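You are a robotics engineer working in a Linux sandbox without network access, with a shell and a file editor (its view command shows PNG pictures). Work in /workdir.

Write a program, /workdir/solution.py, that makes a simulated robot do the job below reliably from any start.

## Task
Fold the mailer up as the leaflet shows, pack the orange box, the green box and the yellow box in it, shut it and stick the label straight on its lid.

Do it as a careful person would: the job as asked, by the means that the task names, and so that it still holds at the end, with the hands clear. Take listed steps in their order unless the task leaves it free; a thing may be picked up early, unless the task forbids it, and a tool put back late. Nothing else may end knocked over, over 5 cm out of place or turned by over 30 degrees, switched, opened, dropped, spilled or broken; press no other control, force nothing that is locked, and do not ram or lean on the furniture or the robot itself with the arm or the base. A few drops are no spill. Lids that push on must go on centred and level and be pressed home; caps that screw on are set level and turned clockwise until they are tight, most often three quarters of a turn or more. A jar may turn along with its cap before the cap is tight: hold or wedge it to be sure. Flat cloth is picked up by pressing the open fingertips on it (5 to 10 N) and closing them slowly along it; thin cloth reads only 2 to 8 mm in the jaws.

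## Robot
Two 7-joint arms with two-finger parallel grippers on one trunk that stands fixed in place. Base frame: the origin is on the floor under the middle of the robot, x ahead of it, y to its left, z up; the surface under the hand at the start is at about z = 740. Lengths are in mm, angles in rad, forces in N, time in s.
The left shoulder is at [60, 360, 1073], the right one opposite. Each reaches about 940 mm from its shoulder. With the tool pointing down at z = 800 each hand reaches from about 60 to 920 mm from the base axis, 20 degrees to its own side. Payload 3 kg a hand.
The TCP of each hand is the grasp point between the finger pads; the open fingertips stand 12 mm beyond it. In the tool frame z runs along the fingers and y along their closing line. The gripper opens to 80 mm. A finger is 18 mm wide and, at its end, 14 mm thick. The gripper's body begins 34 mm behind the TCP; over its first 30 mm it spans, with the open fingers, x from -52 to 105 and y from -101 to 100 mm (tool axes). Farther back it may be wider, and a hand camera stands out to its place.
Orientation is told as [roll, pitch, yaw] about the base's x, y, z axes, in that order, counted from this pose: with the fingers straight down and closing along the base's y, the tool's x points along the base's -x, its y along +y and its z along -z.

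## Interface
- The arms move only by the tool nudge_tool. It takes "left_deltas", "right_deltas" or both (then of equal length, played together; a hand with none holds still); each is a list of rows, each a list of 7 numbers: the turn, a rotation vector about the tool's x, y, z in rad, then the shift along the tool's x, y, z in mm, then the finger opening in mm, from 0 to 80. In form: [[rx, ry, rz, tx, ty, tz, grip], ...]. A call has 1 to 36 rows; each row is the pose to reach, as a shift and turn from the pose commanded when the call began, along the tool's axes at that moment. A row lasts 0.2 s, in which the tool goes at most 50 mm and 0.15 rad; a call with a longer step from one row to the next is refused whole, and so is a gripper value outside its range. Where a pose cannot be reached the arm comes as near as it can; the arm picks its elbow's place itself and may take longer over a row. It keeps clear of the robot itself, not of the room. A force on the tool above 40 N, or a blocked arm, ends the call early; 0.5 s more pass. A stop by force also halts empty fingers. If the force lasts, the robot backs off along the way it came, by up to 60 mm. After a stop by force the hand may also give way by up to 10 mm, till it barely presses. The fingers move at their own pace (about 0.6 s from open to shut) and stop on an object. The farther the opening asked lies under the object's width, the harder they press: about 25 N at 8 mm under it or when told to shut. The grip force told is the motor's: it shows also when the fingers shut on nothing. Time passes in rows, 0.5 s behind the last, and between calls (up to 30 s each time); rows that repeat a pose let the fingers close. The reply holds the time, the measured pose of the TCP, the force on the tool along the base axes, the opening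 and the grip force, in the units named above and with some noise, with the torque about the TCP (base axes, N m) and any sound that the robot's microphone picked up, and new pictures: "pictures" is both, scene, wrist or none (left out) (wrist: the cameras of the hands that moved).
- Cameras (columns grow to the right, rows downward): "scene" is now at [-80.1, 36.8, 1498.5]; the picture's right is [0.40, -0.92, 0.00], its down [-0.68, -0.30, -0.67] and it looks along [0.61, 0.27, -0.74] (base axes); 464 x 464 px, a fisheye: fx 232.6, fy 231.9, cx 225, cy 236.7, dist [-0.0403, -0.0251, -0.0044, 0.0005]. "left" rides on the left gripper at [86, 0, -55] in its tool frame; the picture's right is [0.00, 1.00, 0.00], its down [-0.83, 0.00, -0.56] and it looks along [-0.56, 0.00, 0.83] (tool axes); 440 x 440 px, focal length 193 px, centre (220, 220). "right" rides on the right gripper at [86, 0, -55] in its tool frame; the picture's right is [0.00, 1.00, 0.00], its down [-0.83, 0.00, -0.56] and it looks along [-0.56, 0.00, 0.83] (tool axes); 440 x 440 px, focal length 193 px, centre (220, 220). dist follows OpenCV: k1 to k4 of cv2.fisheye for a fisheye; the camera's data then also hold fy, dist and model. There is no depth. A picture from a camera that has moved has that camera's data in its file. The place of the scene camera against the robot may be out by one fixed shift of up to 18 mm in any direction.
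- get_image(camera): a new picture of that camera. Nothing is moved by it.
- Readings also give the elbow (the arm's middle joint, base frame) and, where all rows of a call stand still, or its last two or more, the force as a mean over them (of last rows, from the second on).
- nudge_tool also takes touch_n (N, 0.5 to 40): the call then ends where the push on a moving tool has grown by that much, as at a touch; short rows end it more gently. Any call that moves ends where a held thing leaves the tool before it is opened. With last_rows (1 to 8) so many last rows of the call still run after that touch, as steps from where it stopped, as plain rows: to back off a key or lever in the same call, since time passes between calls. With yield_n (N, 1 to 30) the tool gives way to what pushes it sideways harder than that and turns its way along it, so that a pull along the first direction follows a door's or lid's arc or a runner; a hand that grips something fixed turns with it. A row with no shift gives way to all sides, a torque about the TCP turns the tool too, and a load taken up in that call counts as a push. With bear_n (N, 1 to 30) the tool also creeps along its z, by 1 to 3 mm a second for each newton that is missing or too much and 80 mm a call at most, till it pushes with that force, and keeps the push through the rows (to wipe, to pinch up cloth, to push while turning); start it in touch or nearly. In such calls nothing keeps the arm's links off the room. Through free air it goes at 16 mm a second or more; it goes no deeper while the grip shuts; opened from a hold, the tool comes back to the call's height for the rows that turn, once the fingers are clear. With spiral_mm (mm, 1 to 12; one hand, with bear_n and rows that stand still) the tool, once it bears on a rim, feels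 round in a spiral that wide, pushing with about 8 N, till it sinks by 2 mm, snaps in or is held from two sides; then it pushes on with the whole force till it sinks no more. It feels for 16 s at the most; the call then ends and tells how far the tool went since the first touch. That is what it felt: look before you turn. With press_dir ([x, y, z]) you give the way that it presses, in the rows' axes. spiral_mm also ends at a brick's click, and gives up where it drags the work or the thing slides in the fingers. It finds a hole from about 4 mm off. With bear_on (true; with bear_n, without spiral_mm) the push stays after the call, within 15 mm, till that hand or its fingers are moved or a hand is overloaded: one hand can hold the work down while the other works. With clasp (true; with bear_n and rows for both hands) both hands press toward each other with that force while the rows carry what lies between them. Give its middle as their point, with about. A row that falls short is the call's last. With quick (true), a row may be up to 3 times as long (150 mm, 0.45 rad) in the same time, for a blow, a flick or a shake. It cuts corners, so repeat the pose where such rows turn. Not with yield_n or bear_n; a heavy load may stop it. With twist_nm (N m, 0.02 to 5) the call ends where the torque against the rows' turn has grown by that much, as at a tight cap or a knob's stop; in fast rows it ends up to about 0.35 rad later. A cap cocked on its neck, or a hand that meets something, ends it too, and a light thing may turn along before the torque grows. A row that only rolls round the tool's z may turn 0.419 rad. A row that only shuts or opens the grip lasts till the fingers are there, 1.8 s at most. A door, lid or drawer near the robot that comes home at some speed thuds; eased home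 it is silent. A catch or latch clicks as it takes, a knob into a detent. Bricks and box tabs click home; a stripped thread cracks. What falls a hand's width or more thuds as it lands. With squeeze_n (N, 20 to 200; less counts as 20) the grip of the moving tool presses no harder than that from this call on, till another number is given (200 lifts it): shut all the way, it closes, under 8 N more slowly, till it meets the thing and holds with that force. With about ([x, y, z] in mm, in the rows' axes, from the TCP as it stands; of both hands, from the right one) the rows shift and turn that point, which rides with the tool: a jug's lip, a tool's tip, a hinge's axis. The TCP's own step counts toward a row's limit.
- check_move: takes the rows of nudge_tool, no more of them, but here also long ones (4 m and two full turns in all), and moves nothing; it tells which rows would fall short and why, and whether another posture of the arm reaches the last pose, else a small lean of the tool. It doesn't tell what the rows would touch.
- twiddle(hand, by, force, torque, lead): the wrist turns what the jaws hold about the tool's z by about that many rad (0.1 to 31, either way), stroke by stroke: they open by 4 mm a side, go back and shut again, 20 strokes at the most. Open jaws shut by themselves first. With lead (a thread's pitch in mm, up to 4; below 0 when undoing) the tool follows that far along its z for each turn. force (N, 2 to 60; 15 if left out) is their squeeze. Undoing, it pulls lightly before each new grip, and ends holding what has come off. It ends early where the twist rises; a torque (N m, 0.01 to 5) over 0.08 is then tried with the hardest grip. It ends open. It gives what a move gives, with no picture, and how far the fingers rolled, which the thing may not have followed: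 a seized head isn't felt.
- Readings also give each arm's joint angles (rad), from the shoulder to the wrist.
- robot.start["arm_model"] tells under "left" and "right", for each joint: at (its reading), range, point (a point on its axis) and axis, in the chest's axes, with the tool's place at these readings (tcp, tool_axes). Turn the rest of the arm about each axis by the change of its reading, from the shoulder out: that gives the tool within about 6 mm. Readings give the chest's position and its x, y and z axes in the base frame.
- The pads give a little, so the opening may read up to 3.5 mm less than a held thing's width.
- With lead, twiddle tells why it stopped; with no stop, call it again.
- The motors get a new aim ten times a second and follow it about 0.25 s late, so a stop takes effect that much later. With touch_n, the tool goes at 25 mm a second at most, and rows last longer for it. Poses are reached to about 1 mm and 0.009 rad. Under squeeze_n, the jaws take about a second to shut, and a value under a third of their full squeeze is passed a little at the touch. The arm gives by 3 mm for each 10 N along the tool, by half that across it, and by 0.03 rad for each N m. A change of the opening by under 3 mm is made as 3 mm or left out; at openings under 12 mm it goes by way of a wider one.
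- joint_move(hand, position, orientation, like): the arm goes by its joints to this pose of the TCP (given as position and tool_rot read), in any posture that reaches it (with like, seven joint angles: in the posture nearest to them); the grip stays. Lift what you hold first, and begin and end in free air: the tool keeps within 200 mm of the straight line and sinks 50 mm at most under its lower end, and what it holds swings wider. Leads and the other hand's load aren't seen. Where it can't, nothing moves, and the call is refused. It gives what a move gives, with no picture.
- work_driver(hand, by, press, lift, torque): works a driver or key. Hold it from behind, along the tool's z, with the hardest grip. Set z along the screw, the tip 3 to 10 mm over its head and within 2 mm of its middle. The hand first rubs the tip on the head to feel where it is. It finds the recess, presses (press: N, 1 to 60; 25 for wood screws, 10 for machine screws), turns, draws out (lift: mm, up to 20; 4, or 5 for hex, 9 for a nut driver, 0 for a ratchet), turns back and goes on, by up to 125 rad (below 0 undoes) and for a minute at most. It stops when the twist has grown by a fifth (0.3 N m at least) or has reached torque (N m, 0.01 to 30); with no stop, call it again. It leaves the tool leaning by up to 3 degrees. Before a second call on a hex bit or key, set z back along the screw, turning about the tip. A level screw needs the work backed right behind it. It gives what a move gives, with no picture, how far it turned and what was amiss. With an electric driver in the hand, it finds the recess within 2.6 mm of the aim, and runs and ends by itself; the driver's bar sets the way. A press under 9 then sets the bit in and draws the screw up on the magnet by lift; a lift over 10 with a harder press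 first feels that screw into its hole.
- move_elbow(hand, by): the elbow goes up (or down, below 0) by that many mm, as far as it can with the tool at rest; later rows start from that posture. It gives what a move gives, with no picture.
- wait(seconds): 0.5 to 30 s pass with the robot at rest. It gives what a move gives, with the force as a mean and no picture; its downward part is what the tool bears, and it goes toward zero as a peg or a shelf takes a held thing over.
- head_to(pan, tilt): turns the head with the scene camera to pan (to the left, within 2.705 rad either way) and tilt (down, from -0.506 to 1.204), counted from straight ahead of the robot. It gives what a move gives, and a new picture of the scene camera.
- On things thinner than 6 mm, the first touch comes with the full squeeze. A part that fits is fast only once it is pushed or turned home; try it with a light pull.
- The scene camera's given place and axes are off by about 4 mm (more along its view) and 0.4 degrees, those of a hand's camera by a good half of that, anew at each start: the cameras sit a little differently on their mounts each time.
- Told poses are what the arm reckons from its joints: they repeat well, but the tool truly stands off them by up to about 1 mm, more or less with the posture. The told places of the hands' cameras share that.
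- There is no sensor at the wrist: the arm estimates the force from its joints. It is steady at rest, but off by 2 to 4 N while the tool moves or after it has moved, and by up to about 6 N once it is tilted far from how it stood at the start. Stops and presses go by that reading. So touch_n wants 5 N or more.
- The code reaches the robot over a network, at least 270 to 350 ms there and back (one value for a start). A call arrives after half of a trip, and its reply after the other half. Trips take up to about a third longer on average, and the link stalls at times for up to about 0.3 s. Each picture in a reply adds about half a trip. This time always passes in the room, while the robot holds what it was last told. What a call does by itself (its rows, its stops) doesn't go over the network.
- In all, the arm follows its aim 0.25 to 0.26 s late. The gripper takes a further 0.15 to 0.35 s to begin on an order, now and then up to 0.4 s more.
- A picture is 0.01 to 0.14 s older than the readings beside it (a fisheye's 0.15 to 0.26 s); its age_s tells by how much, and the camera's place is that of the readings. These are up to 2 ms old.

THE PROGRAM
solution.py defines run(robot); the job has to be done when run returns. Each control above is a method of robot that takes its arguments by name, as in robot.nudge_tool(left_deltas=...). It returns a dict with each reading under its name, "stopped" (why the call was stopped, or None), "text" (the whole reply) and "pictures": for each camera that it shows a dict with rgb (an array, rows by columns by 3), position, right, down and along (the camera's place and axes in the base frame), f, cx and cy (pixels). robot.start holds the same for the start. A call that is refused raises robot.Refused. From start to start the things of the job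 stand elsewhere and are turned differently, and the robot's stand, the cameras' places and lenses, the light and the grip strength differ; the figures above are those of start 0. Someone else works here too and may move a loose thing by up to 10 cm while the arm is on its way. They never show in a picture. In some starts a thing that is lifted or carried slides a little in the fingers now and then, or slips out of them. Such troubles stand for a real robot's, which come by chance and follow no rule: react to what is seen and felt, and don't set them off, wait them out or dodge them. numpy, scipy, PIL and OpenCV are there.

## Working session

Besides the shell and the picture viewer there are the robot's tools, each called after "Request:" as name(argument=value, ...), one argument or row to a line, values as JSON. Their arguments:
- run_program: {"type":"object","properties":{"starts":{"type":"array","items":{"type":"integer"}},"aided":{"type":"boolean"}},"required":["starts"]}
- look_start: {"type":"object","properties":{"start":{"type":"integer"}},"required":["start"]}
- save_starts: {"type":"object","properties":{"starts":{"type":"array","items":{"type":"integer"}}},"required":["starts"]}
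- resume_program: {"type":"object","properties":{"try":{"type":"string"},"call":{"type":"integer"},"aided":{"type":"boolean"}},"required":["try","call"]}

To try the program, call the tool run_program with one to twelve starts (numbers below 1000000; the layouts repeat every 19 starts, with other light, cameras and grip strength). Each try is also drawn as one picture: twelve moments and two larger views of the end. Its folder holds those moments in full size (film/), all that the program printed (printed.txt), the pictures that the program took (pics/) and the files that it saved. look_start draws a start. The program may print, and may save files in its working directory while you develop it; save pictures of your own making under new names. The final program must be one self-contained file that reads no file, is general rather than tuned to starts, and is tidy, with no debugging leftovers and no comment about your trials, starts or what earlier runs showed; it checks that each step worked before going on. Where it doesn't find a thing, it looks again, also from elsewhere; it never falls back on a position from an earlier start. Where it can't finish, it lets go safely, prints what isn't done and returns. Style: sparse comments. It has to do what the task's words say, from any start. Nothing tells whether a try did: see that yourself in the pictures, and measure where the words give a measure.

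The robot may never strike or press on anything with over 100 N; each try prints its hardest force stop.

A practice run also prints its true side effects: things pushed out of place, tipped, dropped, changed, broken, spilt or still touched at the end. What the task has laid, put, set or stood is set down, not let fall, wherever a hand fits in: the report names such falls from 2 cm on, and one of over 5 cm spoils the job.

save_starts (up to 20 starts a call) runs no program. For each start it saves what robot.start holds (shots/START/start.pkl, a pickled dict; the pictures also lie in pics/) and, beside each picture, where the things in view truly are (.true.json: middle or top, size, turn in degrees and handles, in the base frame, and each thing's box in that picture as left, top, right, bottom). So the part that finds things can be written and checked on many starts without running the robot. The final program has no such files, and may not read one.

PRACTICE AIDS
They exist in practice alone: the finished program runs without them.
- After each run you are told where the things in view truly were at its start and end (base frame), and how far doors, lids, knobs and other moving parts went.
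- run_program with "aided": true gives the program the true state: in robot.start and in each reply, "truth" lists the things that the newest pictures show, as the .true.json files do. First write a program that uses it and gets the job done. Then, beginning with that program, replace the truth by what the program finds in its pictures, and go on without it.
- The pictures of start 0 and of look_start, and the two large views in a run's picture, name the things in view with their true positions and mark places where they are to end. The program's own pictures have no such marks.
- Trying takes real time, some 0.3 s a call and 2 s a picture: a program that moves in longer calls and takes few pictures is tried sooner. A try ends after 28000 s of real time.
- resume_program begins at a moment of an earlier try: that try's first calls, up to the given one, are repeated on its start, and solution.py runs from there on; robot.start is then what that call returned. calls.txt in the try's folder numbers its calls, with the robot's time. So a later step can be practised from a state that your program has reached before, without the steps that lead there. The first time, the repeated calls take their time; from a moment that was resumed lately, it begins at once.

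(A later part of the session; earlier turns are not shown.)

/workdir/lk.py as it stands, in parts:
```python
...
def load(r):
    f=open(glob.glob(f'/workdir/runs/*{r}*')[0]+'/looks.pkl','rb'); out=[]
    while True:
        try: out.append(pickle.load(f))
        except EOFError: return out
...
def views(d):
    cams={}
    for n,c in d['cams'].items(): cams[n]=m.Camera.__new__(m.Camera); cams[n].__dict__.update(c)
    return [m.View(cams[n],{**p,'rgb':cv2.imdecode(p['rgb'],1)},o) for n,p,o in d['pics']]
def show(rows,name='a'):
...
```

```bash
cd /workdir; awk '/^== 11/,0' runs/068_start5/log.txt | cut -c1-230 | grep -v "BOX\|ROOM\|SEEN" | head -60; sed -n 222,226p runs/068_start5/calls.txt | cut -c1-300
```

```text
== 11 pack the orange box call 194
195 t=680 pick:1066  l[4] e=0.6,0.1,0.2 w=80.1 
196 t=682 box_view:1050  r[10] e=-0.5,-0.4,0.4 w=80.1 
197 t=685 box_view:1050  r[6] e=0.1,-0.3,0.3 w=61.9 
198 t=687 box_view:1050  r[3] e=0.7,0.5,-0.2 w=61.9 
199 t=691 pick:1080  r[12] e=-0.4,-0.4,-0.0 w=45.4 
200 t=693 pick:1083  r[5] e=-0.8,-0.5,-0.1 w=45.4 
201 t=698 pack:1093  r[21] e=1.2,-0.6,-0.5 w=45.4 
202 t=700 pack:1094  r[7] e=1.0,0.3,0.6 w=45.4 
203 t=704 pack:1095  r[13] e=-0.2,0.4,0.3 w=52.4 
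204 t=708 overview:731  l[16] e=-0.1,-0.4,0.4 w=80.1 r[16] e=0.8,-0.2,0.2 w=79.5 
205 t=709 raise_elbow:566  lq=-0.6,-0.3,0.6,2.5,0.5,0.9,-1.8  left hand out of reach, approached as far as the arm can: row 1
206 t=710 raise_elbow:566  rq=1.5,-0.1,-1.0,2.4,0.1,0.7,-1.1  right hand out of reach, approached as far as the arm can: row 1
   PACKED orange True (array([  7., -47.,  11.]), -3.0, 0)
== 12 pack the green box call 206
207 t=714 pick:1066  l[4] e=0.5,-1.8,-0.4 w=80.1 
208 t=717 box_view:1050  r[10] e=-0.4,-0.3,0.4 w=79.5 
209 t=720 box_view:1050  r[5] e=0.3,0.5,-0.3 w=57.4 
210 t=721 box_view:1050  r[3] e=-0.1,-0.2,0.3 w=57.4 
211 t=726 pick:1080  r[13] e=0.4,-0.4,-0.0 w=41.2 
212 t=728 pick:1083  r[5] e=-0.2,0.7,-0.7 w=41.2 
213 t=733 pack:1093  r[21] e=1.9,0.3,0.1 w=41.2 
214 t=735 pack:1094  r[7] e=2.5,0.4,1.2 w=41.2 
215 t=739 pack:1095  r[15] e=1.1,-0.2,-0.1 w=49.3 
216 t=744 overview:731  l[16] e=-0.1,-0.7,-0.7 w=80.1 r[16] e=0.6,0.7,0.0 w=80.1 
217 t=746 raise_elbow:566  lq=-0.5,-0.3,0.6,2.5,0.5,0.9,-1.8  left hand out of reach, approached as far as the arm can: row 1
218 t=747 raise_elbow:566  rq=2.5,0.2,-2.0,2.3,0.5,0.8,-1.4  right hand out of reach, approached as far as the arm can: row 1
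   PACKED green True (array([ 3., 49., 11.]), 3.0, 0)
== 13 pack the yellow box call 218
219 t=750 pick:1066  l[4] e=-0.6,1.1,-0.6 w=80.1 
220 t=753 box_view:1050  r[10] e=-0.0,-0.3,0.7 w=80.1 
221 t=755 box_view:1050  r[6] e=-0.6,0.8,0.8 w=52.1 
222 t=757 box_view:1050  r[3] e=-0.1,-0.7,-0.6 w=52.1 
223 t=761 pick:1080  r[12] e=0.4,0.7,0.3 w=35.3 
224 t=763 pick:1083  r[5] e=-0.1,0.0,-0.0 w=35.3 
225 t=766 pack:1093  r[18] e=-4.1,-60.1,64.7 w=0.0 rq=2.9,-0.8,-2.0,2.1,-0.9,0.9,1.4 STOP stopped in row 13 (right hand): the held thing left the tool; the commanded pose is now th
   WITHDRAW stopped in row 13 (right hand): the held thing left the tool attempt:1216 <lambda>:1246 pack:1093 go:655 both:652 move:555
226 t=770 withdraw:715  r[13] e=0.2,-0.2,-0.4 w=0.0 rq=2.7,-0.7,-1.8,2.1,-0.8,1.1,1.3 
227 t=774 overview:731  l[15] e=-0.1,-0.3,0.0 w=80.1 r[15] e=0.1,-0.6,-0.2 w=80.1 
228 t=776 raise_elbow:566  lq=-0.5,-0.3,0.6,2.5,0.5,0.9,-1.8  left hand out of reach, approached as far as the arm can: row 1
229 t=778 raise_elbow:566  rq=1.9,-0.3,-1.4,2.4,-0.2,0.8,-0.9 
230 t=782 pick:1066  l[4] e=-0.3,-0.8,-0.4 w=80.1 
231 t=785 box_view:1050  r[10] e=0.3,-1.0,0.1 w=80.1 
232 t=788 box_view:1050  r[12] e=-1.0,0.4,1.0 w=52.1 
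233 t=792 box_view:1050  r[14] e=-0.3,-0.1,-0.2 w=52.1 rq=2.7,-0.6,-2.2,2.5,-1.8,0.6,2.0 
234 t=794 box_view:1050  r[3] e=0.2,0.1,-0.0 w=52.1 rq=2.7,-0.8,-2.0,2.5,-1.8,0.8,2.0 
235 t=798 pick:1080  r[12] e=0.7,-0.7,0.1 w=35.3 rq=2.6,-1.1,-2.0,2.5,-2.0,1.1,2.0 
236 t=800 pick:1083  r[5] e=0.0,-0.5,-0.0 w=35.3 
237 t=803 pack:1093  r[13] e=-0.5,-4.2,62.2 w=35.3 rq=2.9,-1.5,-1.6,1.9,-1.5,1.6,1.6  right hand out of reach, approached as far as the arm can: row 10 (row 10: joint 1 at its end (1 is at the shoulder); short by 5.0 mm and 0.0 ra
   WITHDRAW a pose is out of reach attempt:1216 <lambda>:1246 pack:1093 go:655 both:652 move:555
238 t=807 withdraw:715  r[13] e=0.1,-0.9,-0.9 w=49.3 rq=2.9,-1.3,-1.5,1.8,-1.3,1.6,1.6 
239 t=811 overview:731  l[15] e=-0.2,0.3,0.2 w=80.1 r[15] e=-0.1,-0.7,-0.8 w=80.1 
240 t=813 raise_elbow:566  lq=-0.5,-0.3,0.6,2.5,0.5,0.9,-1.8  left hand out of reach, approached as far as the arm can: row 1
241 t=814 raise_elbow:566  rq=2.0,-0.9,-1.4,2.3,-0.8,1.0,-0.5 
242 t=817 pick:1066  l[4] e=0.1,-0.8,0.4 w=80.1 
243 t=820 box_view:1050  r[10] e=-0.0,0.2,0.1 w=80.1 
244 t=822 box_view:1050  r[4] e=0.4,-0.3,0.3 w=80.1 
245 t=824 box_view:1050  r[7] e=-0.4,-0.2,-0.9 w=80.1 
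246 t=826 box_view:1050  r[5] e=0.2,1.0,0.7 w=80.1 
   WITHDRAW the yellow box cannot be found attempt:1216 <lambda>:1246 pack:1092 pick:1067 find_boxes:1062
222 756.6 s nudge_tool
223 760.9 s nudge_tool
224 762.8 s nudge_tool
225 766.2 s nudge_tool
226 769.8 s nudge_tool
```

```bash
cd /workdir; sed -n 1,80p kin.py
```

```text
"""offline model: arms, hands, mailer"""
import numpy as np, pickle, cv2
from scipy.spatial.transform import Rotation as Rot
from scipy.spatial import ConvexHull
from lib0 import rot, R0
np.set_printoptions(precision=2, suppress=True, linewidth=200)
AM = pickle.load(open('/workdir/shots/0/start.pkl','rb'))['arm_model']
CH = np.array([0,0,1073.])
def rv(a,t):
    K=np.array([[0,-a[2],a[1]],[a[2],0,-a[0]],[-a[1],a[0],0]]); return np.eye(3)+np.sin(t)*K+(1-np.cos(t))*K@K
class Arm:
    def __init__(s,h):
        m=AM[h]; s.h=h; s.at=np.array(m['at']); s.rng=np.array(m['range']); s.pt=np.array(m['point'])+CH
        s.ax=np.array(m['axis']); s.ax/=np.linalg.norm(s.ax,axis=1)[:,None]; s.tcp=np.array(m['tcp'])+CH; s.R=np.array(m['tool_axes']).T
    def fk(s,q):
        R=np.eye(3); t=np.zeros(3); P=[];A=[]
        for i in range(7):
            P.append(R@s.pt[i]+t); A.append(R@s.ax[i])
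            Q=rv(s.ax[i],q[i]-s.at[i]); t=t+R@(s.pt[i]-Q@s.pt[i]); R=R@Q
        return R@s.tcp+t,R@s.R,np.array(P),np.array(A)
    def ik(s,p,R,q=None,it=60):
        q=(s.at if q is None else q).copy(); mid=s.rng.mean(1); half=(s.rng[:,1]-s.rng[:,0])/2
        for k in range(it):
            p1,R1,P,A=s.fk(q)
            e=np.r_[(p-p1)/300,Rot.from_matrix(R@R1.T).as_rotvec()]
            J=np.vstack([np.cross(A,p1-P).T/300,A.T])
            u=(q-mid)/half; g=-u**7*0.3-0.01*u
            if k>it-12: g*=0
            Jp=J.T@np.linalg.inv(J@J.T+1e-4*np.eye(6))
            dq=Jp@e+(np.eye(7)-Jp@J)@g
            dq*=min(1,0.3/(np.abs(dq).max()+1e-9))
            q=np.clip(q+dq,s.rng[:,0],s.rng[:,1])
        p1,R1,P,A=s.fk(q)
        err=np.linalg.norm(p-p1)+300*np.linalg.norm(Rot.from_matrix(R@R1.T).as_rotvec())
        return q,err,np.minimum(q-s.rng[:,0],s.rng[:,1]-q)
    def follow(s,p,R,q=None,n=8):
        q=s.at if q is None else q
        p0,Ra,_,_=s.fk(q); r=Rot.from_matrix(Ra.T@R).as_rotvec()
        n=max(1,int(max(np.linalg.norm(r)/0.3,np.linalg.norm(p-p0)/100)))
        for k in range(1,n+1): q,err,mg=s.ik(p0+(p-p0)*k/n,Ra@Rot.from_rotvec(r*k/n).as_matrix(),q,it=60 if k==n else 20)
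        return q,err,mg
ARM={h:Arm(h) for h in ('left','right')}
class Cvx:
    def __init__(s,name,V,col=(200,200,200)):
        s.name=name; s.V=np.array(V,float); s.col=col; s._h=None
    def moved(s,p,R):
        c=Cvx(s.name,s.V@R.T+p,s.col); c._h=s.faces(); return c
    def faces(s):
        if s._h is None: s._h=ConvexHull(s.V).simplices
        return s._h
def gjk(A,B):
    """signed-ish distance between convex point sets (negative: rough depth)"""
    v=A.mean(0)-B.mean(0); S=[]
    for _ in range(40):
        w=A[np.argmin(A@v)]-B[np.argmax(B@v)]
        if S and v@v-v@w<1e-4*np.linalg.norm(v)+1e-9: return np.linalg.norm(v)
        S.append(w); v,S=closest(S)
        if v@v<1e-8: break
    else: return np.linalg.norm(v)
    D=(A[:,None]-B[None]).reshape(-1,3)
    return ConvexHull(D).equations[:,3].max()
def closest(S):
    import itertools
    best=None; n=len(S)
    for k in range(n):
        for c in itertools.combinations(range(n-1),k):
            T=np.array([S[i] for i in c]+[S[-1]])
            if k==0: v=T[0]
            else:
                E=T[:-1]-T[-1]; G=E@E.T
                if abs(np.linalg.det(G))<1e-9: continue
                l=np.linalg.solve(G,-E@T[-1])
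                if l.min()<0 or l.sum()>1: continue
                v=T[-1]+l@E
            if best is None or v@v<best[0]@best[0]-1e-12: best=(v,list(T))
    return best
def box(x,y,z): return [[a,b,c] for a in x for b in y for c in z]
def cyl(a,b,r,n=10):
    a=np.array(a,float);b=np.array(b,float); d=(b-a)/np.linalg.norm(b-a); u=np.cross(d,[0.3,0.5,0.81]); u/=np.linalg.norm(u); v=np.cross(d,u)
    return [c+r*(np.cos(t)*u+np.sin(t)*v) for c in (a,b) for t in np.arange(n)*2*np.pi/n]
```

```bash
cd /workdir; awk '/^== 13/,0' runs/068_start5/log.txt | cut -c1-150 | grep "BOX"; ls runs/068_start5/film runs/068_start5 | head -40; cat > t_i.py <<'E'
from lk import *
A=load('068_start5')
R=[d for d in A if d['n'] in (222,229,231,234)]
show([[views(d)[min(1,len(d['pics'])-1)].picture['rgb'] for d in R[:3]],[views(d)[0].picture['rgb'] for d in R[1:4]]])
print([(d['kind'],d['n']) for d in R])
E
python3 t_i.py
```

```text
   BOX yellow (512.1,-276.8,59.5) true ([512.0, -278.0, 756.0], 60.0, 0)
   BOX yellow (512.1,-277.0,59.8) true ([512.0, -278.0, 756.0], 60.0, 0)
   BOX yellow (512.1,-277.3,60.1) true ([512.0, -278.0, 756.0], 60.0, 0)
   BOX yellow (456.6,-62.9,93.1) true ([446.0, -73.0, 748.0], 3.0, 180)
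   BOX yellow (445.7,-72.9,2.8) true ([446.0, -73.0, 748.0], 3.0, 180)
   BOX yellow (406.6,-29.0,4.4) true ([407.0, -30.0, 748.0], 5.0, 180)
   BOX yellow (406.4,-29.4,4.4) true ([407.0, -30.0, 748.0], 5.0, 180)
   BOX yellow None true ([473.0, 104.0, 751.0], -5.0, 180)
   BOX yellow None true ([473.0, 104.0, 751.0], -5.0, 180)
   BOX yellow None true ([473.0, 104.0, 751.0], -5.0, 180)
   BOX yellow None true ([473.0, 104.0, 751.0], -5.0, 180)
runs/068_start5:
calls.txt
film
film.png
log.txt
looks.pkl
pics
printed.txt
solution.py
states.pkl

runs/068_start5/film:
00_0s.png
01_26s.png
02_70s.png
03_111s.png
04_160s.png
05_237s.png
06_353s.png
07_465s.png
08_587s.png
09_674s.png
10_774s.png
11_837s.png
[('box', 222), ('mailer', 229), ('box', 231), ('box', 234)]
```

View /workdir/v/a.png

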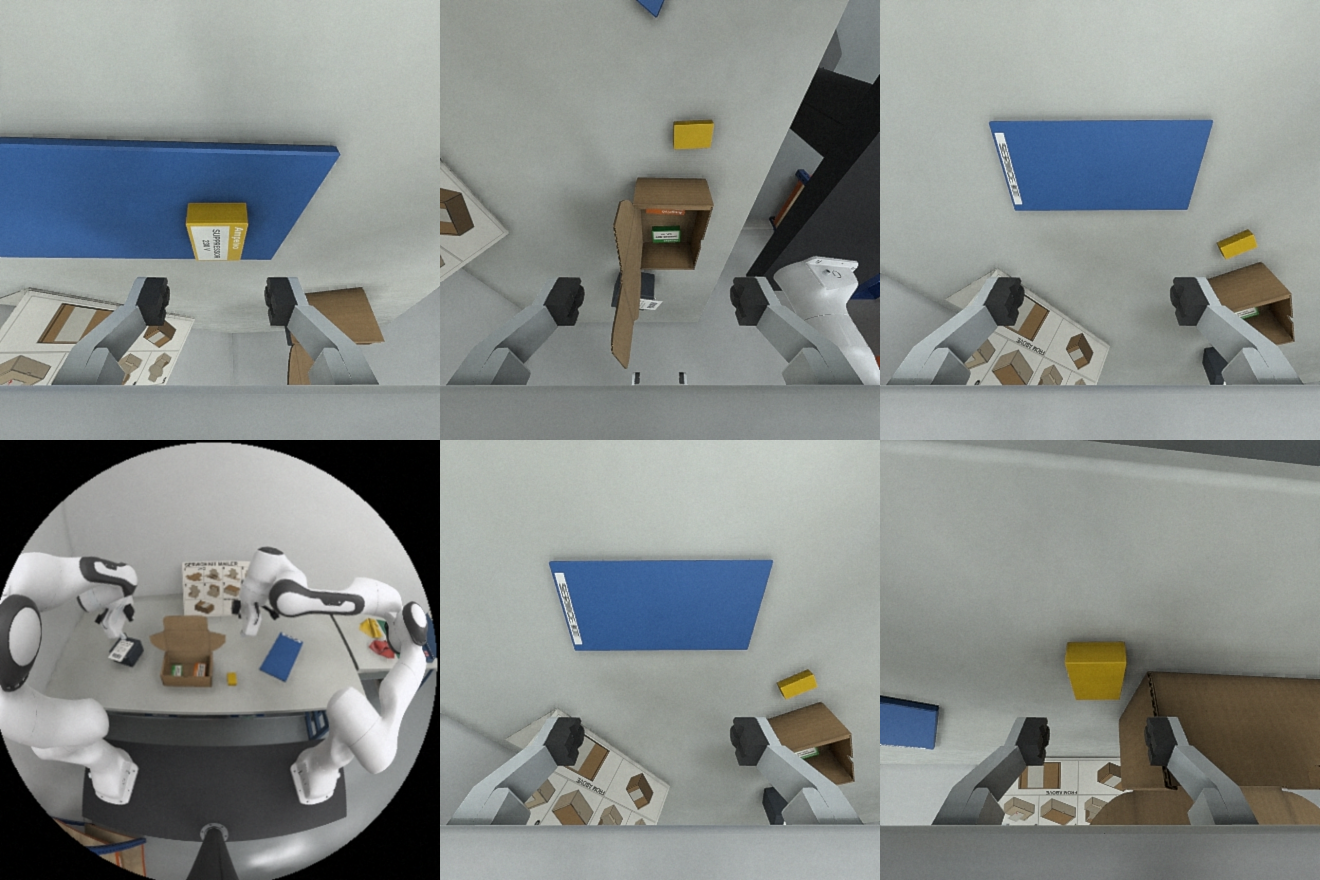

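```bash
cd /workdir && wc -l src/*.py && cat src/a_geom.py src/d_arms.py
```

```text
  115 src/a_geom.py
  200 src/b_pics.py
  133 src/c_find.py
  122 src/d_arms.py
  714 src/e_job.py
 1284 total
"""Fold a mailer, pack three boxes in it, shut it and stick the label on its lid.

Lengths are in mm and angles in degrees. The mailer's own frame has its origin on the
table under the middle of the floor panel, x toward the lid and y to the left.
A side is 1 for left and -1 for right.
"""
import cv2
import numpy as np
from scipy.spatial.transform import Rotation

TABLE = 740.0
UP = np.array([0.0, 0.0, 1.0])
HANDS = {1: 'left', -1: 'right'}
DOWN = np.diag([-1.0, 1.0, -1.0])


class Trouble(Exception):
    """A step did not go as it should."""


def sin(angle):
    return np.sin(np.radians(angle))


def cos(angle):
    return np.cos(np.radians(angle))


def heading(angle):
    return np.array([cos(angle), sin(angle), 0.0])


def turn(axis, angle):
    x, y, z = axis
    cross = np.array([[0, -z, y], [z, 0, -x], [-y, x, 0]])
    return np.eye(3) + sin(angle) * cross + (1 - cos(angle)) * cross @ cross


def place(points, pose):
    """Points of a thing's own frame in the base frame."""
    return np.asarray(points, float) @ turn(UP, pose['yaw']).T + [pose['x'], pose['y'], pose['z']]


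def local(points, pose):
    return (np.asarray(points, float) - [pose['x'], pose['y'], pose['z']]) @ turn(UP, pose['yaw'])


def block(xs, ys, zs):
    return np.array([(x, y, z) for x in xs for y in ys for z in zs], float)


def patch(x0, x1, y0, y1, z=0.0, gap=10):
    """A level rectangle as evenly spread points."""
    xs, ys = (np.linspace(a, b, int((b - a) / gap) + 2) for a, b in ((x0, x1), (y0, y1)))
    return block(xs, ys, [z])


def ring(half_x, half_y, z=0.0, gap=10):
    points = patch(-half_x, half_x, -half_y, half_y, z, gap)
    return points[np.isclose(abs(points[:, :2]), [half_x, half_y]).any(1)]


# ---- The mailer ----

def mirrored(half):
    return half + [(x, -y) for x, y in half[::-1]]


def die_cut():
    """Each panel of the flat blank: its parent, a point and the axis of its crease, and its outline."""
    ear = [(63.5, 95), (132.3, 95), (130.3, 126), (117, 151.7), (66, 151.7), (63.5, 148)]
    wing = [(137, 87.5), (142, 105), (154, 123), (170, 138), (187, 150), (225, 150), (247, 87.5)]
    panels = {
        'floor': (None, None, None, mirrored([(-61.5, 98.5), (61.5, 98.5)])),
        'front': ('floor', (-61.5, 0), (0, 1), mirrored([(-134.5, 95), (-61.5, 95)])),
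        'back': ('floor', (61.5, 0), (0, -1), mirrored([(61.5, 95), (134.5, 95)])),
        'lid': ('back', (134.5, 0), (0, -1), mirrored([(134.5, 87.5), (254, 87.5)])),
        'tuck': ('lid', (254, 0), (0, -1), mirrored([(254, 81.5), (302, 81.5), (315, 76), (320, 64)]))}
    for side in HANDS:
        for name, parent, outline in (
                ('front ear', 'front', [(-x, y) for x, y in ear]),
                ('back ear', 'back', ear),
                ('wing', 'lid', wing),
                ('outer', 'floor', [(-62.3, 98.5), (62.3, 98.5), (62.3, 171.4), (-62.3, 171.4)]),
                ('top', ('outer', side), [(-58.5, 171.4), (58.5, 171.4), (58.5, 178.2), (-58.5, 178.2)]),
                ('inner', ('top', side), [(-58.3, 178.2), (58.3, 178.2), (55, 248), (-55, 248)])):
            outline = [(x, side * y) for x, y in outline]
            panels[name, side] = (parent, (0, outline[0][1]), (side, 0), outline)
    return panels


PANELS = die_cut()
SLABS = {name: np.array([(x, y, z) for z in (0, 3) for x, y in panel[3]]) for name, panel in PANELS.items()}


def mailer_bodies(state):
    """The corners of each panel, for a state that holds the pose and the angle of each crease."""
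    frames = {'floor': (turn(UP, state['yaw']), place((0, 0, 0), state))}
    for name, (parent, point, axis, _) in PANELS.items():
        if parent:
            axes, origin = frames[parent]
            hinge, fold = np.array([*point, 1.5]), turn((*axis, 0), state[name])
            frames[name] = axes @ fold, origin + axes @ (hinge - fold @ hinge)
    return [SLABS[name] @ axes.T + origin for name, (axes, origin) in frames.items()]


def surface(bodies, gap=12):
    """Points spread over slabs."""
    points = []
    for body in bodies:
        face = body[len(body) // 2:]
        for a, b in zip(face, np.roll(face, 1, 0)):
            for rim in np.linspace(a, b, int(np.linalg.norm(a - b) / gap) + 1, endpoint=False):
                points += [rim, (rim + face.mean(0)) / 2]
    return np.array(points)


# ---- The arms ----
# A waypoint is the TCP's place, the tool's axes and the opening of the jaws.

def hand(camera=180, lean=0, tilt=0):
    """Tool axes: fingers down and the camera toward one heading, then the wrist tilted toward another."""
    return turn(heading(lean + 90), tilt) @ turn(UP, camera - 180) @ DOWN


def at(axes, point, grip=0, spot=(0, 0, 12)):
    """The waypoint that puts a spot of the tool, by default between the fingertips, on a point."""
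    return np.array(point, float) - axes @ spot, axes, grip


def tcp(axes, point, grip=0):
    return at(axes, point, grip, (0, 0, 0))


def fingertips(grip):
    return block((-9, 9), (-grip / 2 - 14, -grip / 2, grip / 2, grip / 2 + 14), [12])


def against(axes, point, grip=0, normal=UP, blend=0.2):
    """The waypoint at which the foremost corners of the fingertips touch a surface at a point."""
    corners = fingertips(grip) @ axes.T
    depth = -corners @ normal
    middle = np.average(corners, 0, np.exp((depth - depth.max()) / blend))
    return np.array(point, float) - middle + normal * (depth.max() + middle @ normal), axes, grip


def placed(waypoint, pose):
    point, axes, grip = waypoint
    return place(point, pose), turn(UP, pose['yaw']) @ axes, grip


def shifted(waypoint, by):
    return waypoint[0] + by, *waypoint[1:]


def lean_and_spin(axes):
    """Tool axes as three numbers that blend without winding the wrist the long way round."""
    axis = np.cross(-UP, axes[:, 2])
    size = np.linalg.norm(axis)
    lean = axis * np.arctan2(size, -axes[2, 2]) / max(size, 1e-12)
    spun = Rotation.from_rotvec(-lean).as_matrix() @ axes @ DOWN
    return np.array([lean[0], lean[1], np.arctan2(spun[1, 0], spun[0, 0])])


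def blend(start, end, share):
    a, b, spin = lean_and_spin(start[1]) * (1 - share) + lean_and_spin(end[1]) * share
    axes = Rotation.from_rotvec([a, b, 0]).as_matrix() @ turn(UP, np.degrees(spin)) @ DOWN
    return start[0] + (end[0] - start[0]) * share, axes, end[2]


class Arms:
    """Moves the hands through waypoints of the base frame and keeps track of what they are told."""

    def __init__(self, robot):
        self.robot, self.reply = robot, robot.start
        self.aim = {side: (*self.pose(side), min(self.width(side), 80.0)) for side in HANDS}

    def pose(self, side):
        point, angles = (self.reply[HANDS[side] + key] for key in ('_position', '_tool_rot'))
        return np.array(point, float), Rotation.from_euler('xyz', angles).as_matrix() @ DOWN

    def width(self, side):
        return self.reply[HANDS[side] + '_width']

    def settle(self, sides=HANDS):
        """Takes the measured poses as the commanded ones, which they are in free air and after a stop."""
        for side in sides:
            self.aim[side] = (*self.pose(side), self.aim[side][2])

    def rows(self, paths, step, swing):
        rows, last = [], {side: self.aim[side] for side in paths}
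        for i in range(max(map(len, paths.values()))):
            goal = {side: path[min(i, len(path) - 1)] for side, path in paths.items()}
            count = 1 + int(max(max(np.linalg.norm(goal[side][0] - last[side][0]) / step,
                                    np.linalg.norm(lean_and_spin(goal[side][1]) - lean_and_spin(last[side][1])) / swing)
                                for side in paths) - 0.001)
            rows += [{side: blend(last[side], goal[side], (j + 1) / count) for side in paths} for j in range(count)]
            last = goal
        return rows

    def move(self, paths, step=45, swing=0.13, carrying=False, pictures=None):
        """Follows a path with one hand or both, by at most step mm and swing rad in a row."""
        rows = self.rows(paths, step, swing)
        while rows:
            batch, rows = rows[:36], rows[36:]
            options = {'pictures': pictures} if pictures and not rows else {}
            for side in paths:
                origin, axes, _ = self.aim[side]
                options[HANDS[side] + '_deltas'] = [
                    [*Rotation.from_matrix(axes.T @ row[side][1]).as_rotvec().tolist(),
                     *((row[side][0] - origin) @ axes).tolist(), float(row[side][2])] for row in batch]
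            try:
                self.reply = self.robot.nudge_tool(**options)
            except self.robot.Refused as refusal:
                raise Trouble(str(refusal))
            self.aim.update(batch[-1])
            wanted = dict(self.aim)
            stop = self.reply['stopped'] or 'out of reach' in self.reply['text'] and 'a pose is out of reach'
            if stop:
                self.settle()
                if carrying or 'left the tool' not in stop:
                    raise Trouble(stop)
                idle = {side: [wanted[side]] for side in HANDS if side not in paths}
                if idle:
                    self.move(idle, step=2)
                gaps = [sum(np.linalg.norm(row[side][0] - self.aim[side][0]) for side in paths) for row in batch]
                rows = batch[np.argmin(gaps):] + rows
        return self.reply

    def raise_elbow(self, side):
        """Brings an elbow that has swung aside back up."""
        if abs(self.reply[HANDS[side] + '_joint angles'][2]) > 0.5:
            self.reply = self.robot.move_elbow(hand=HANDS[side], by=150)
            self.settle([side])

    def wait(self, seconds):
        self.reply = self.robot.wait(seconds=seconds)
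```

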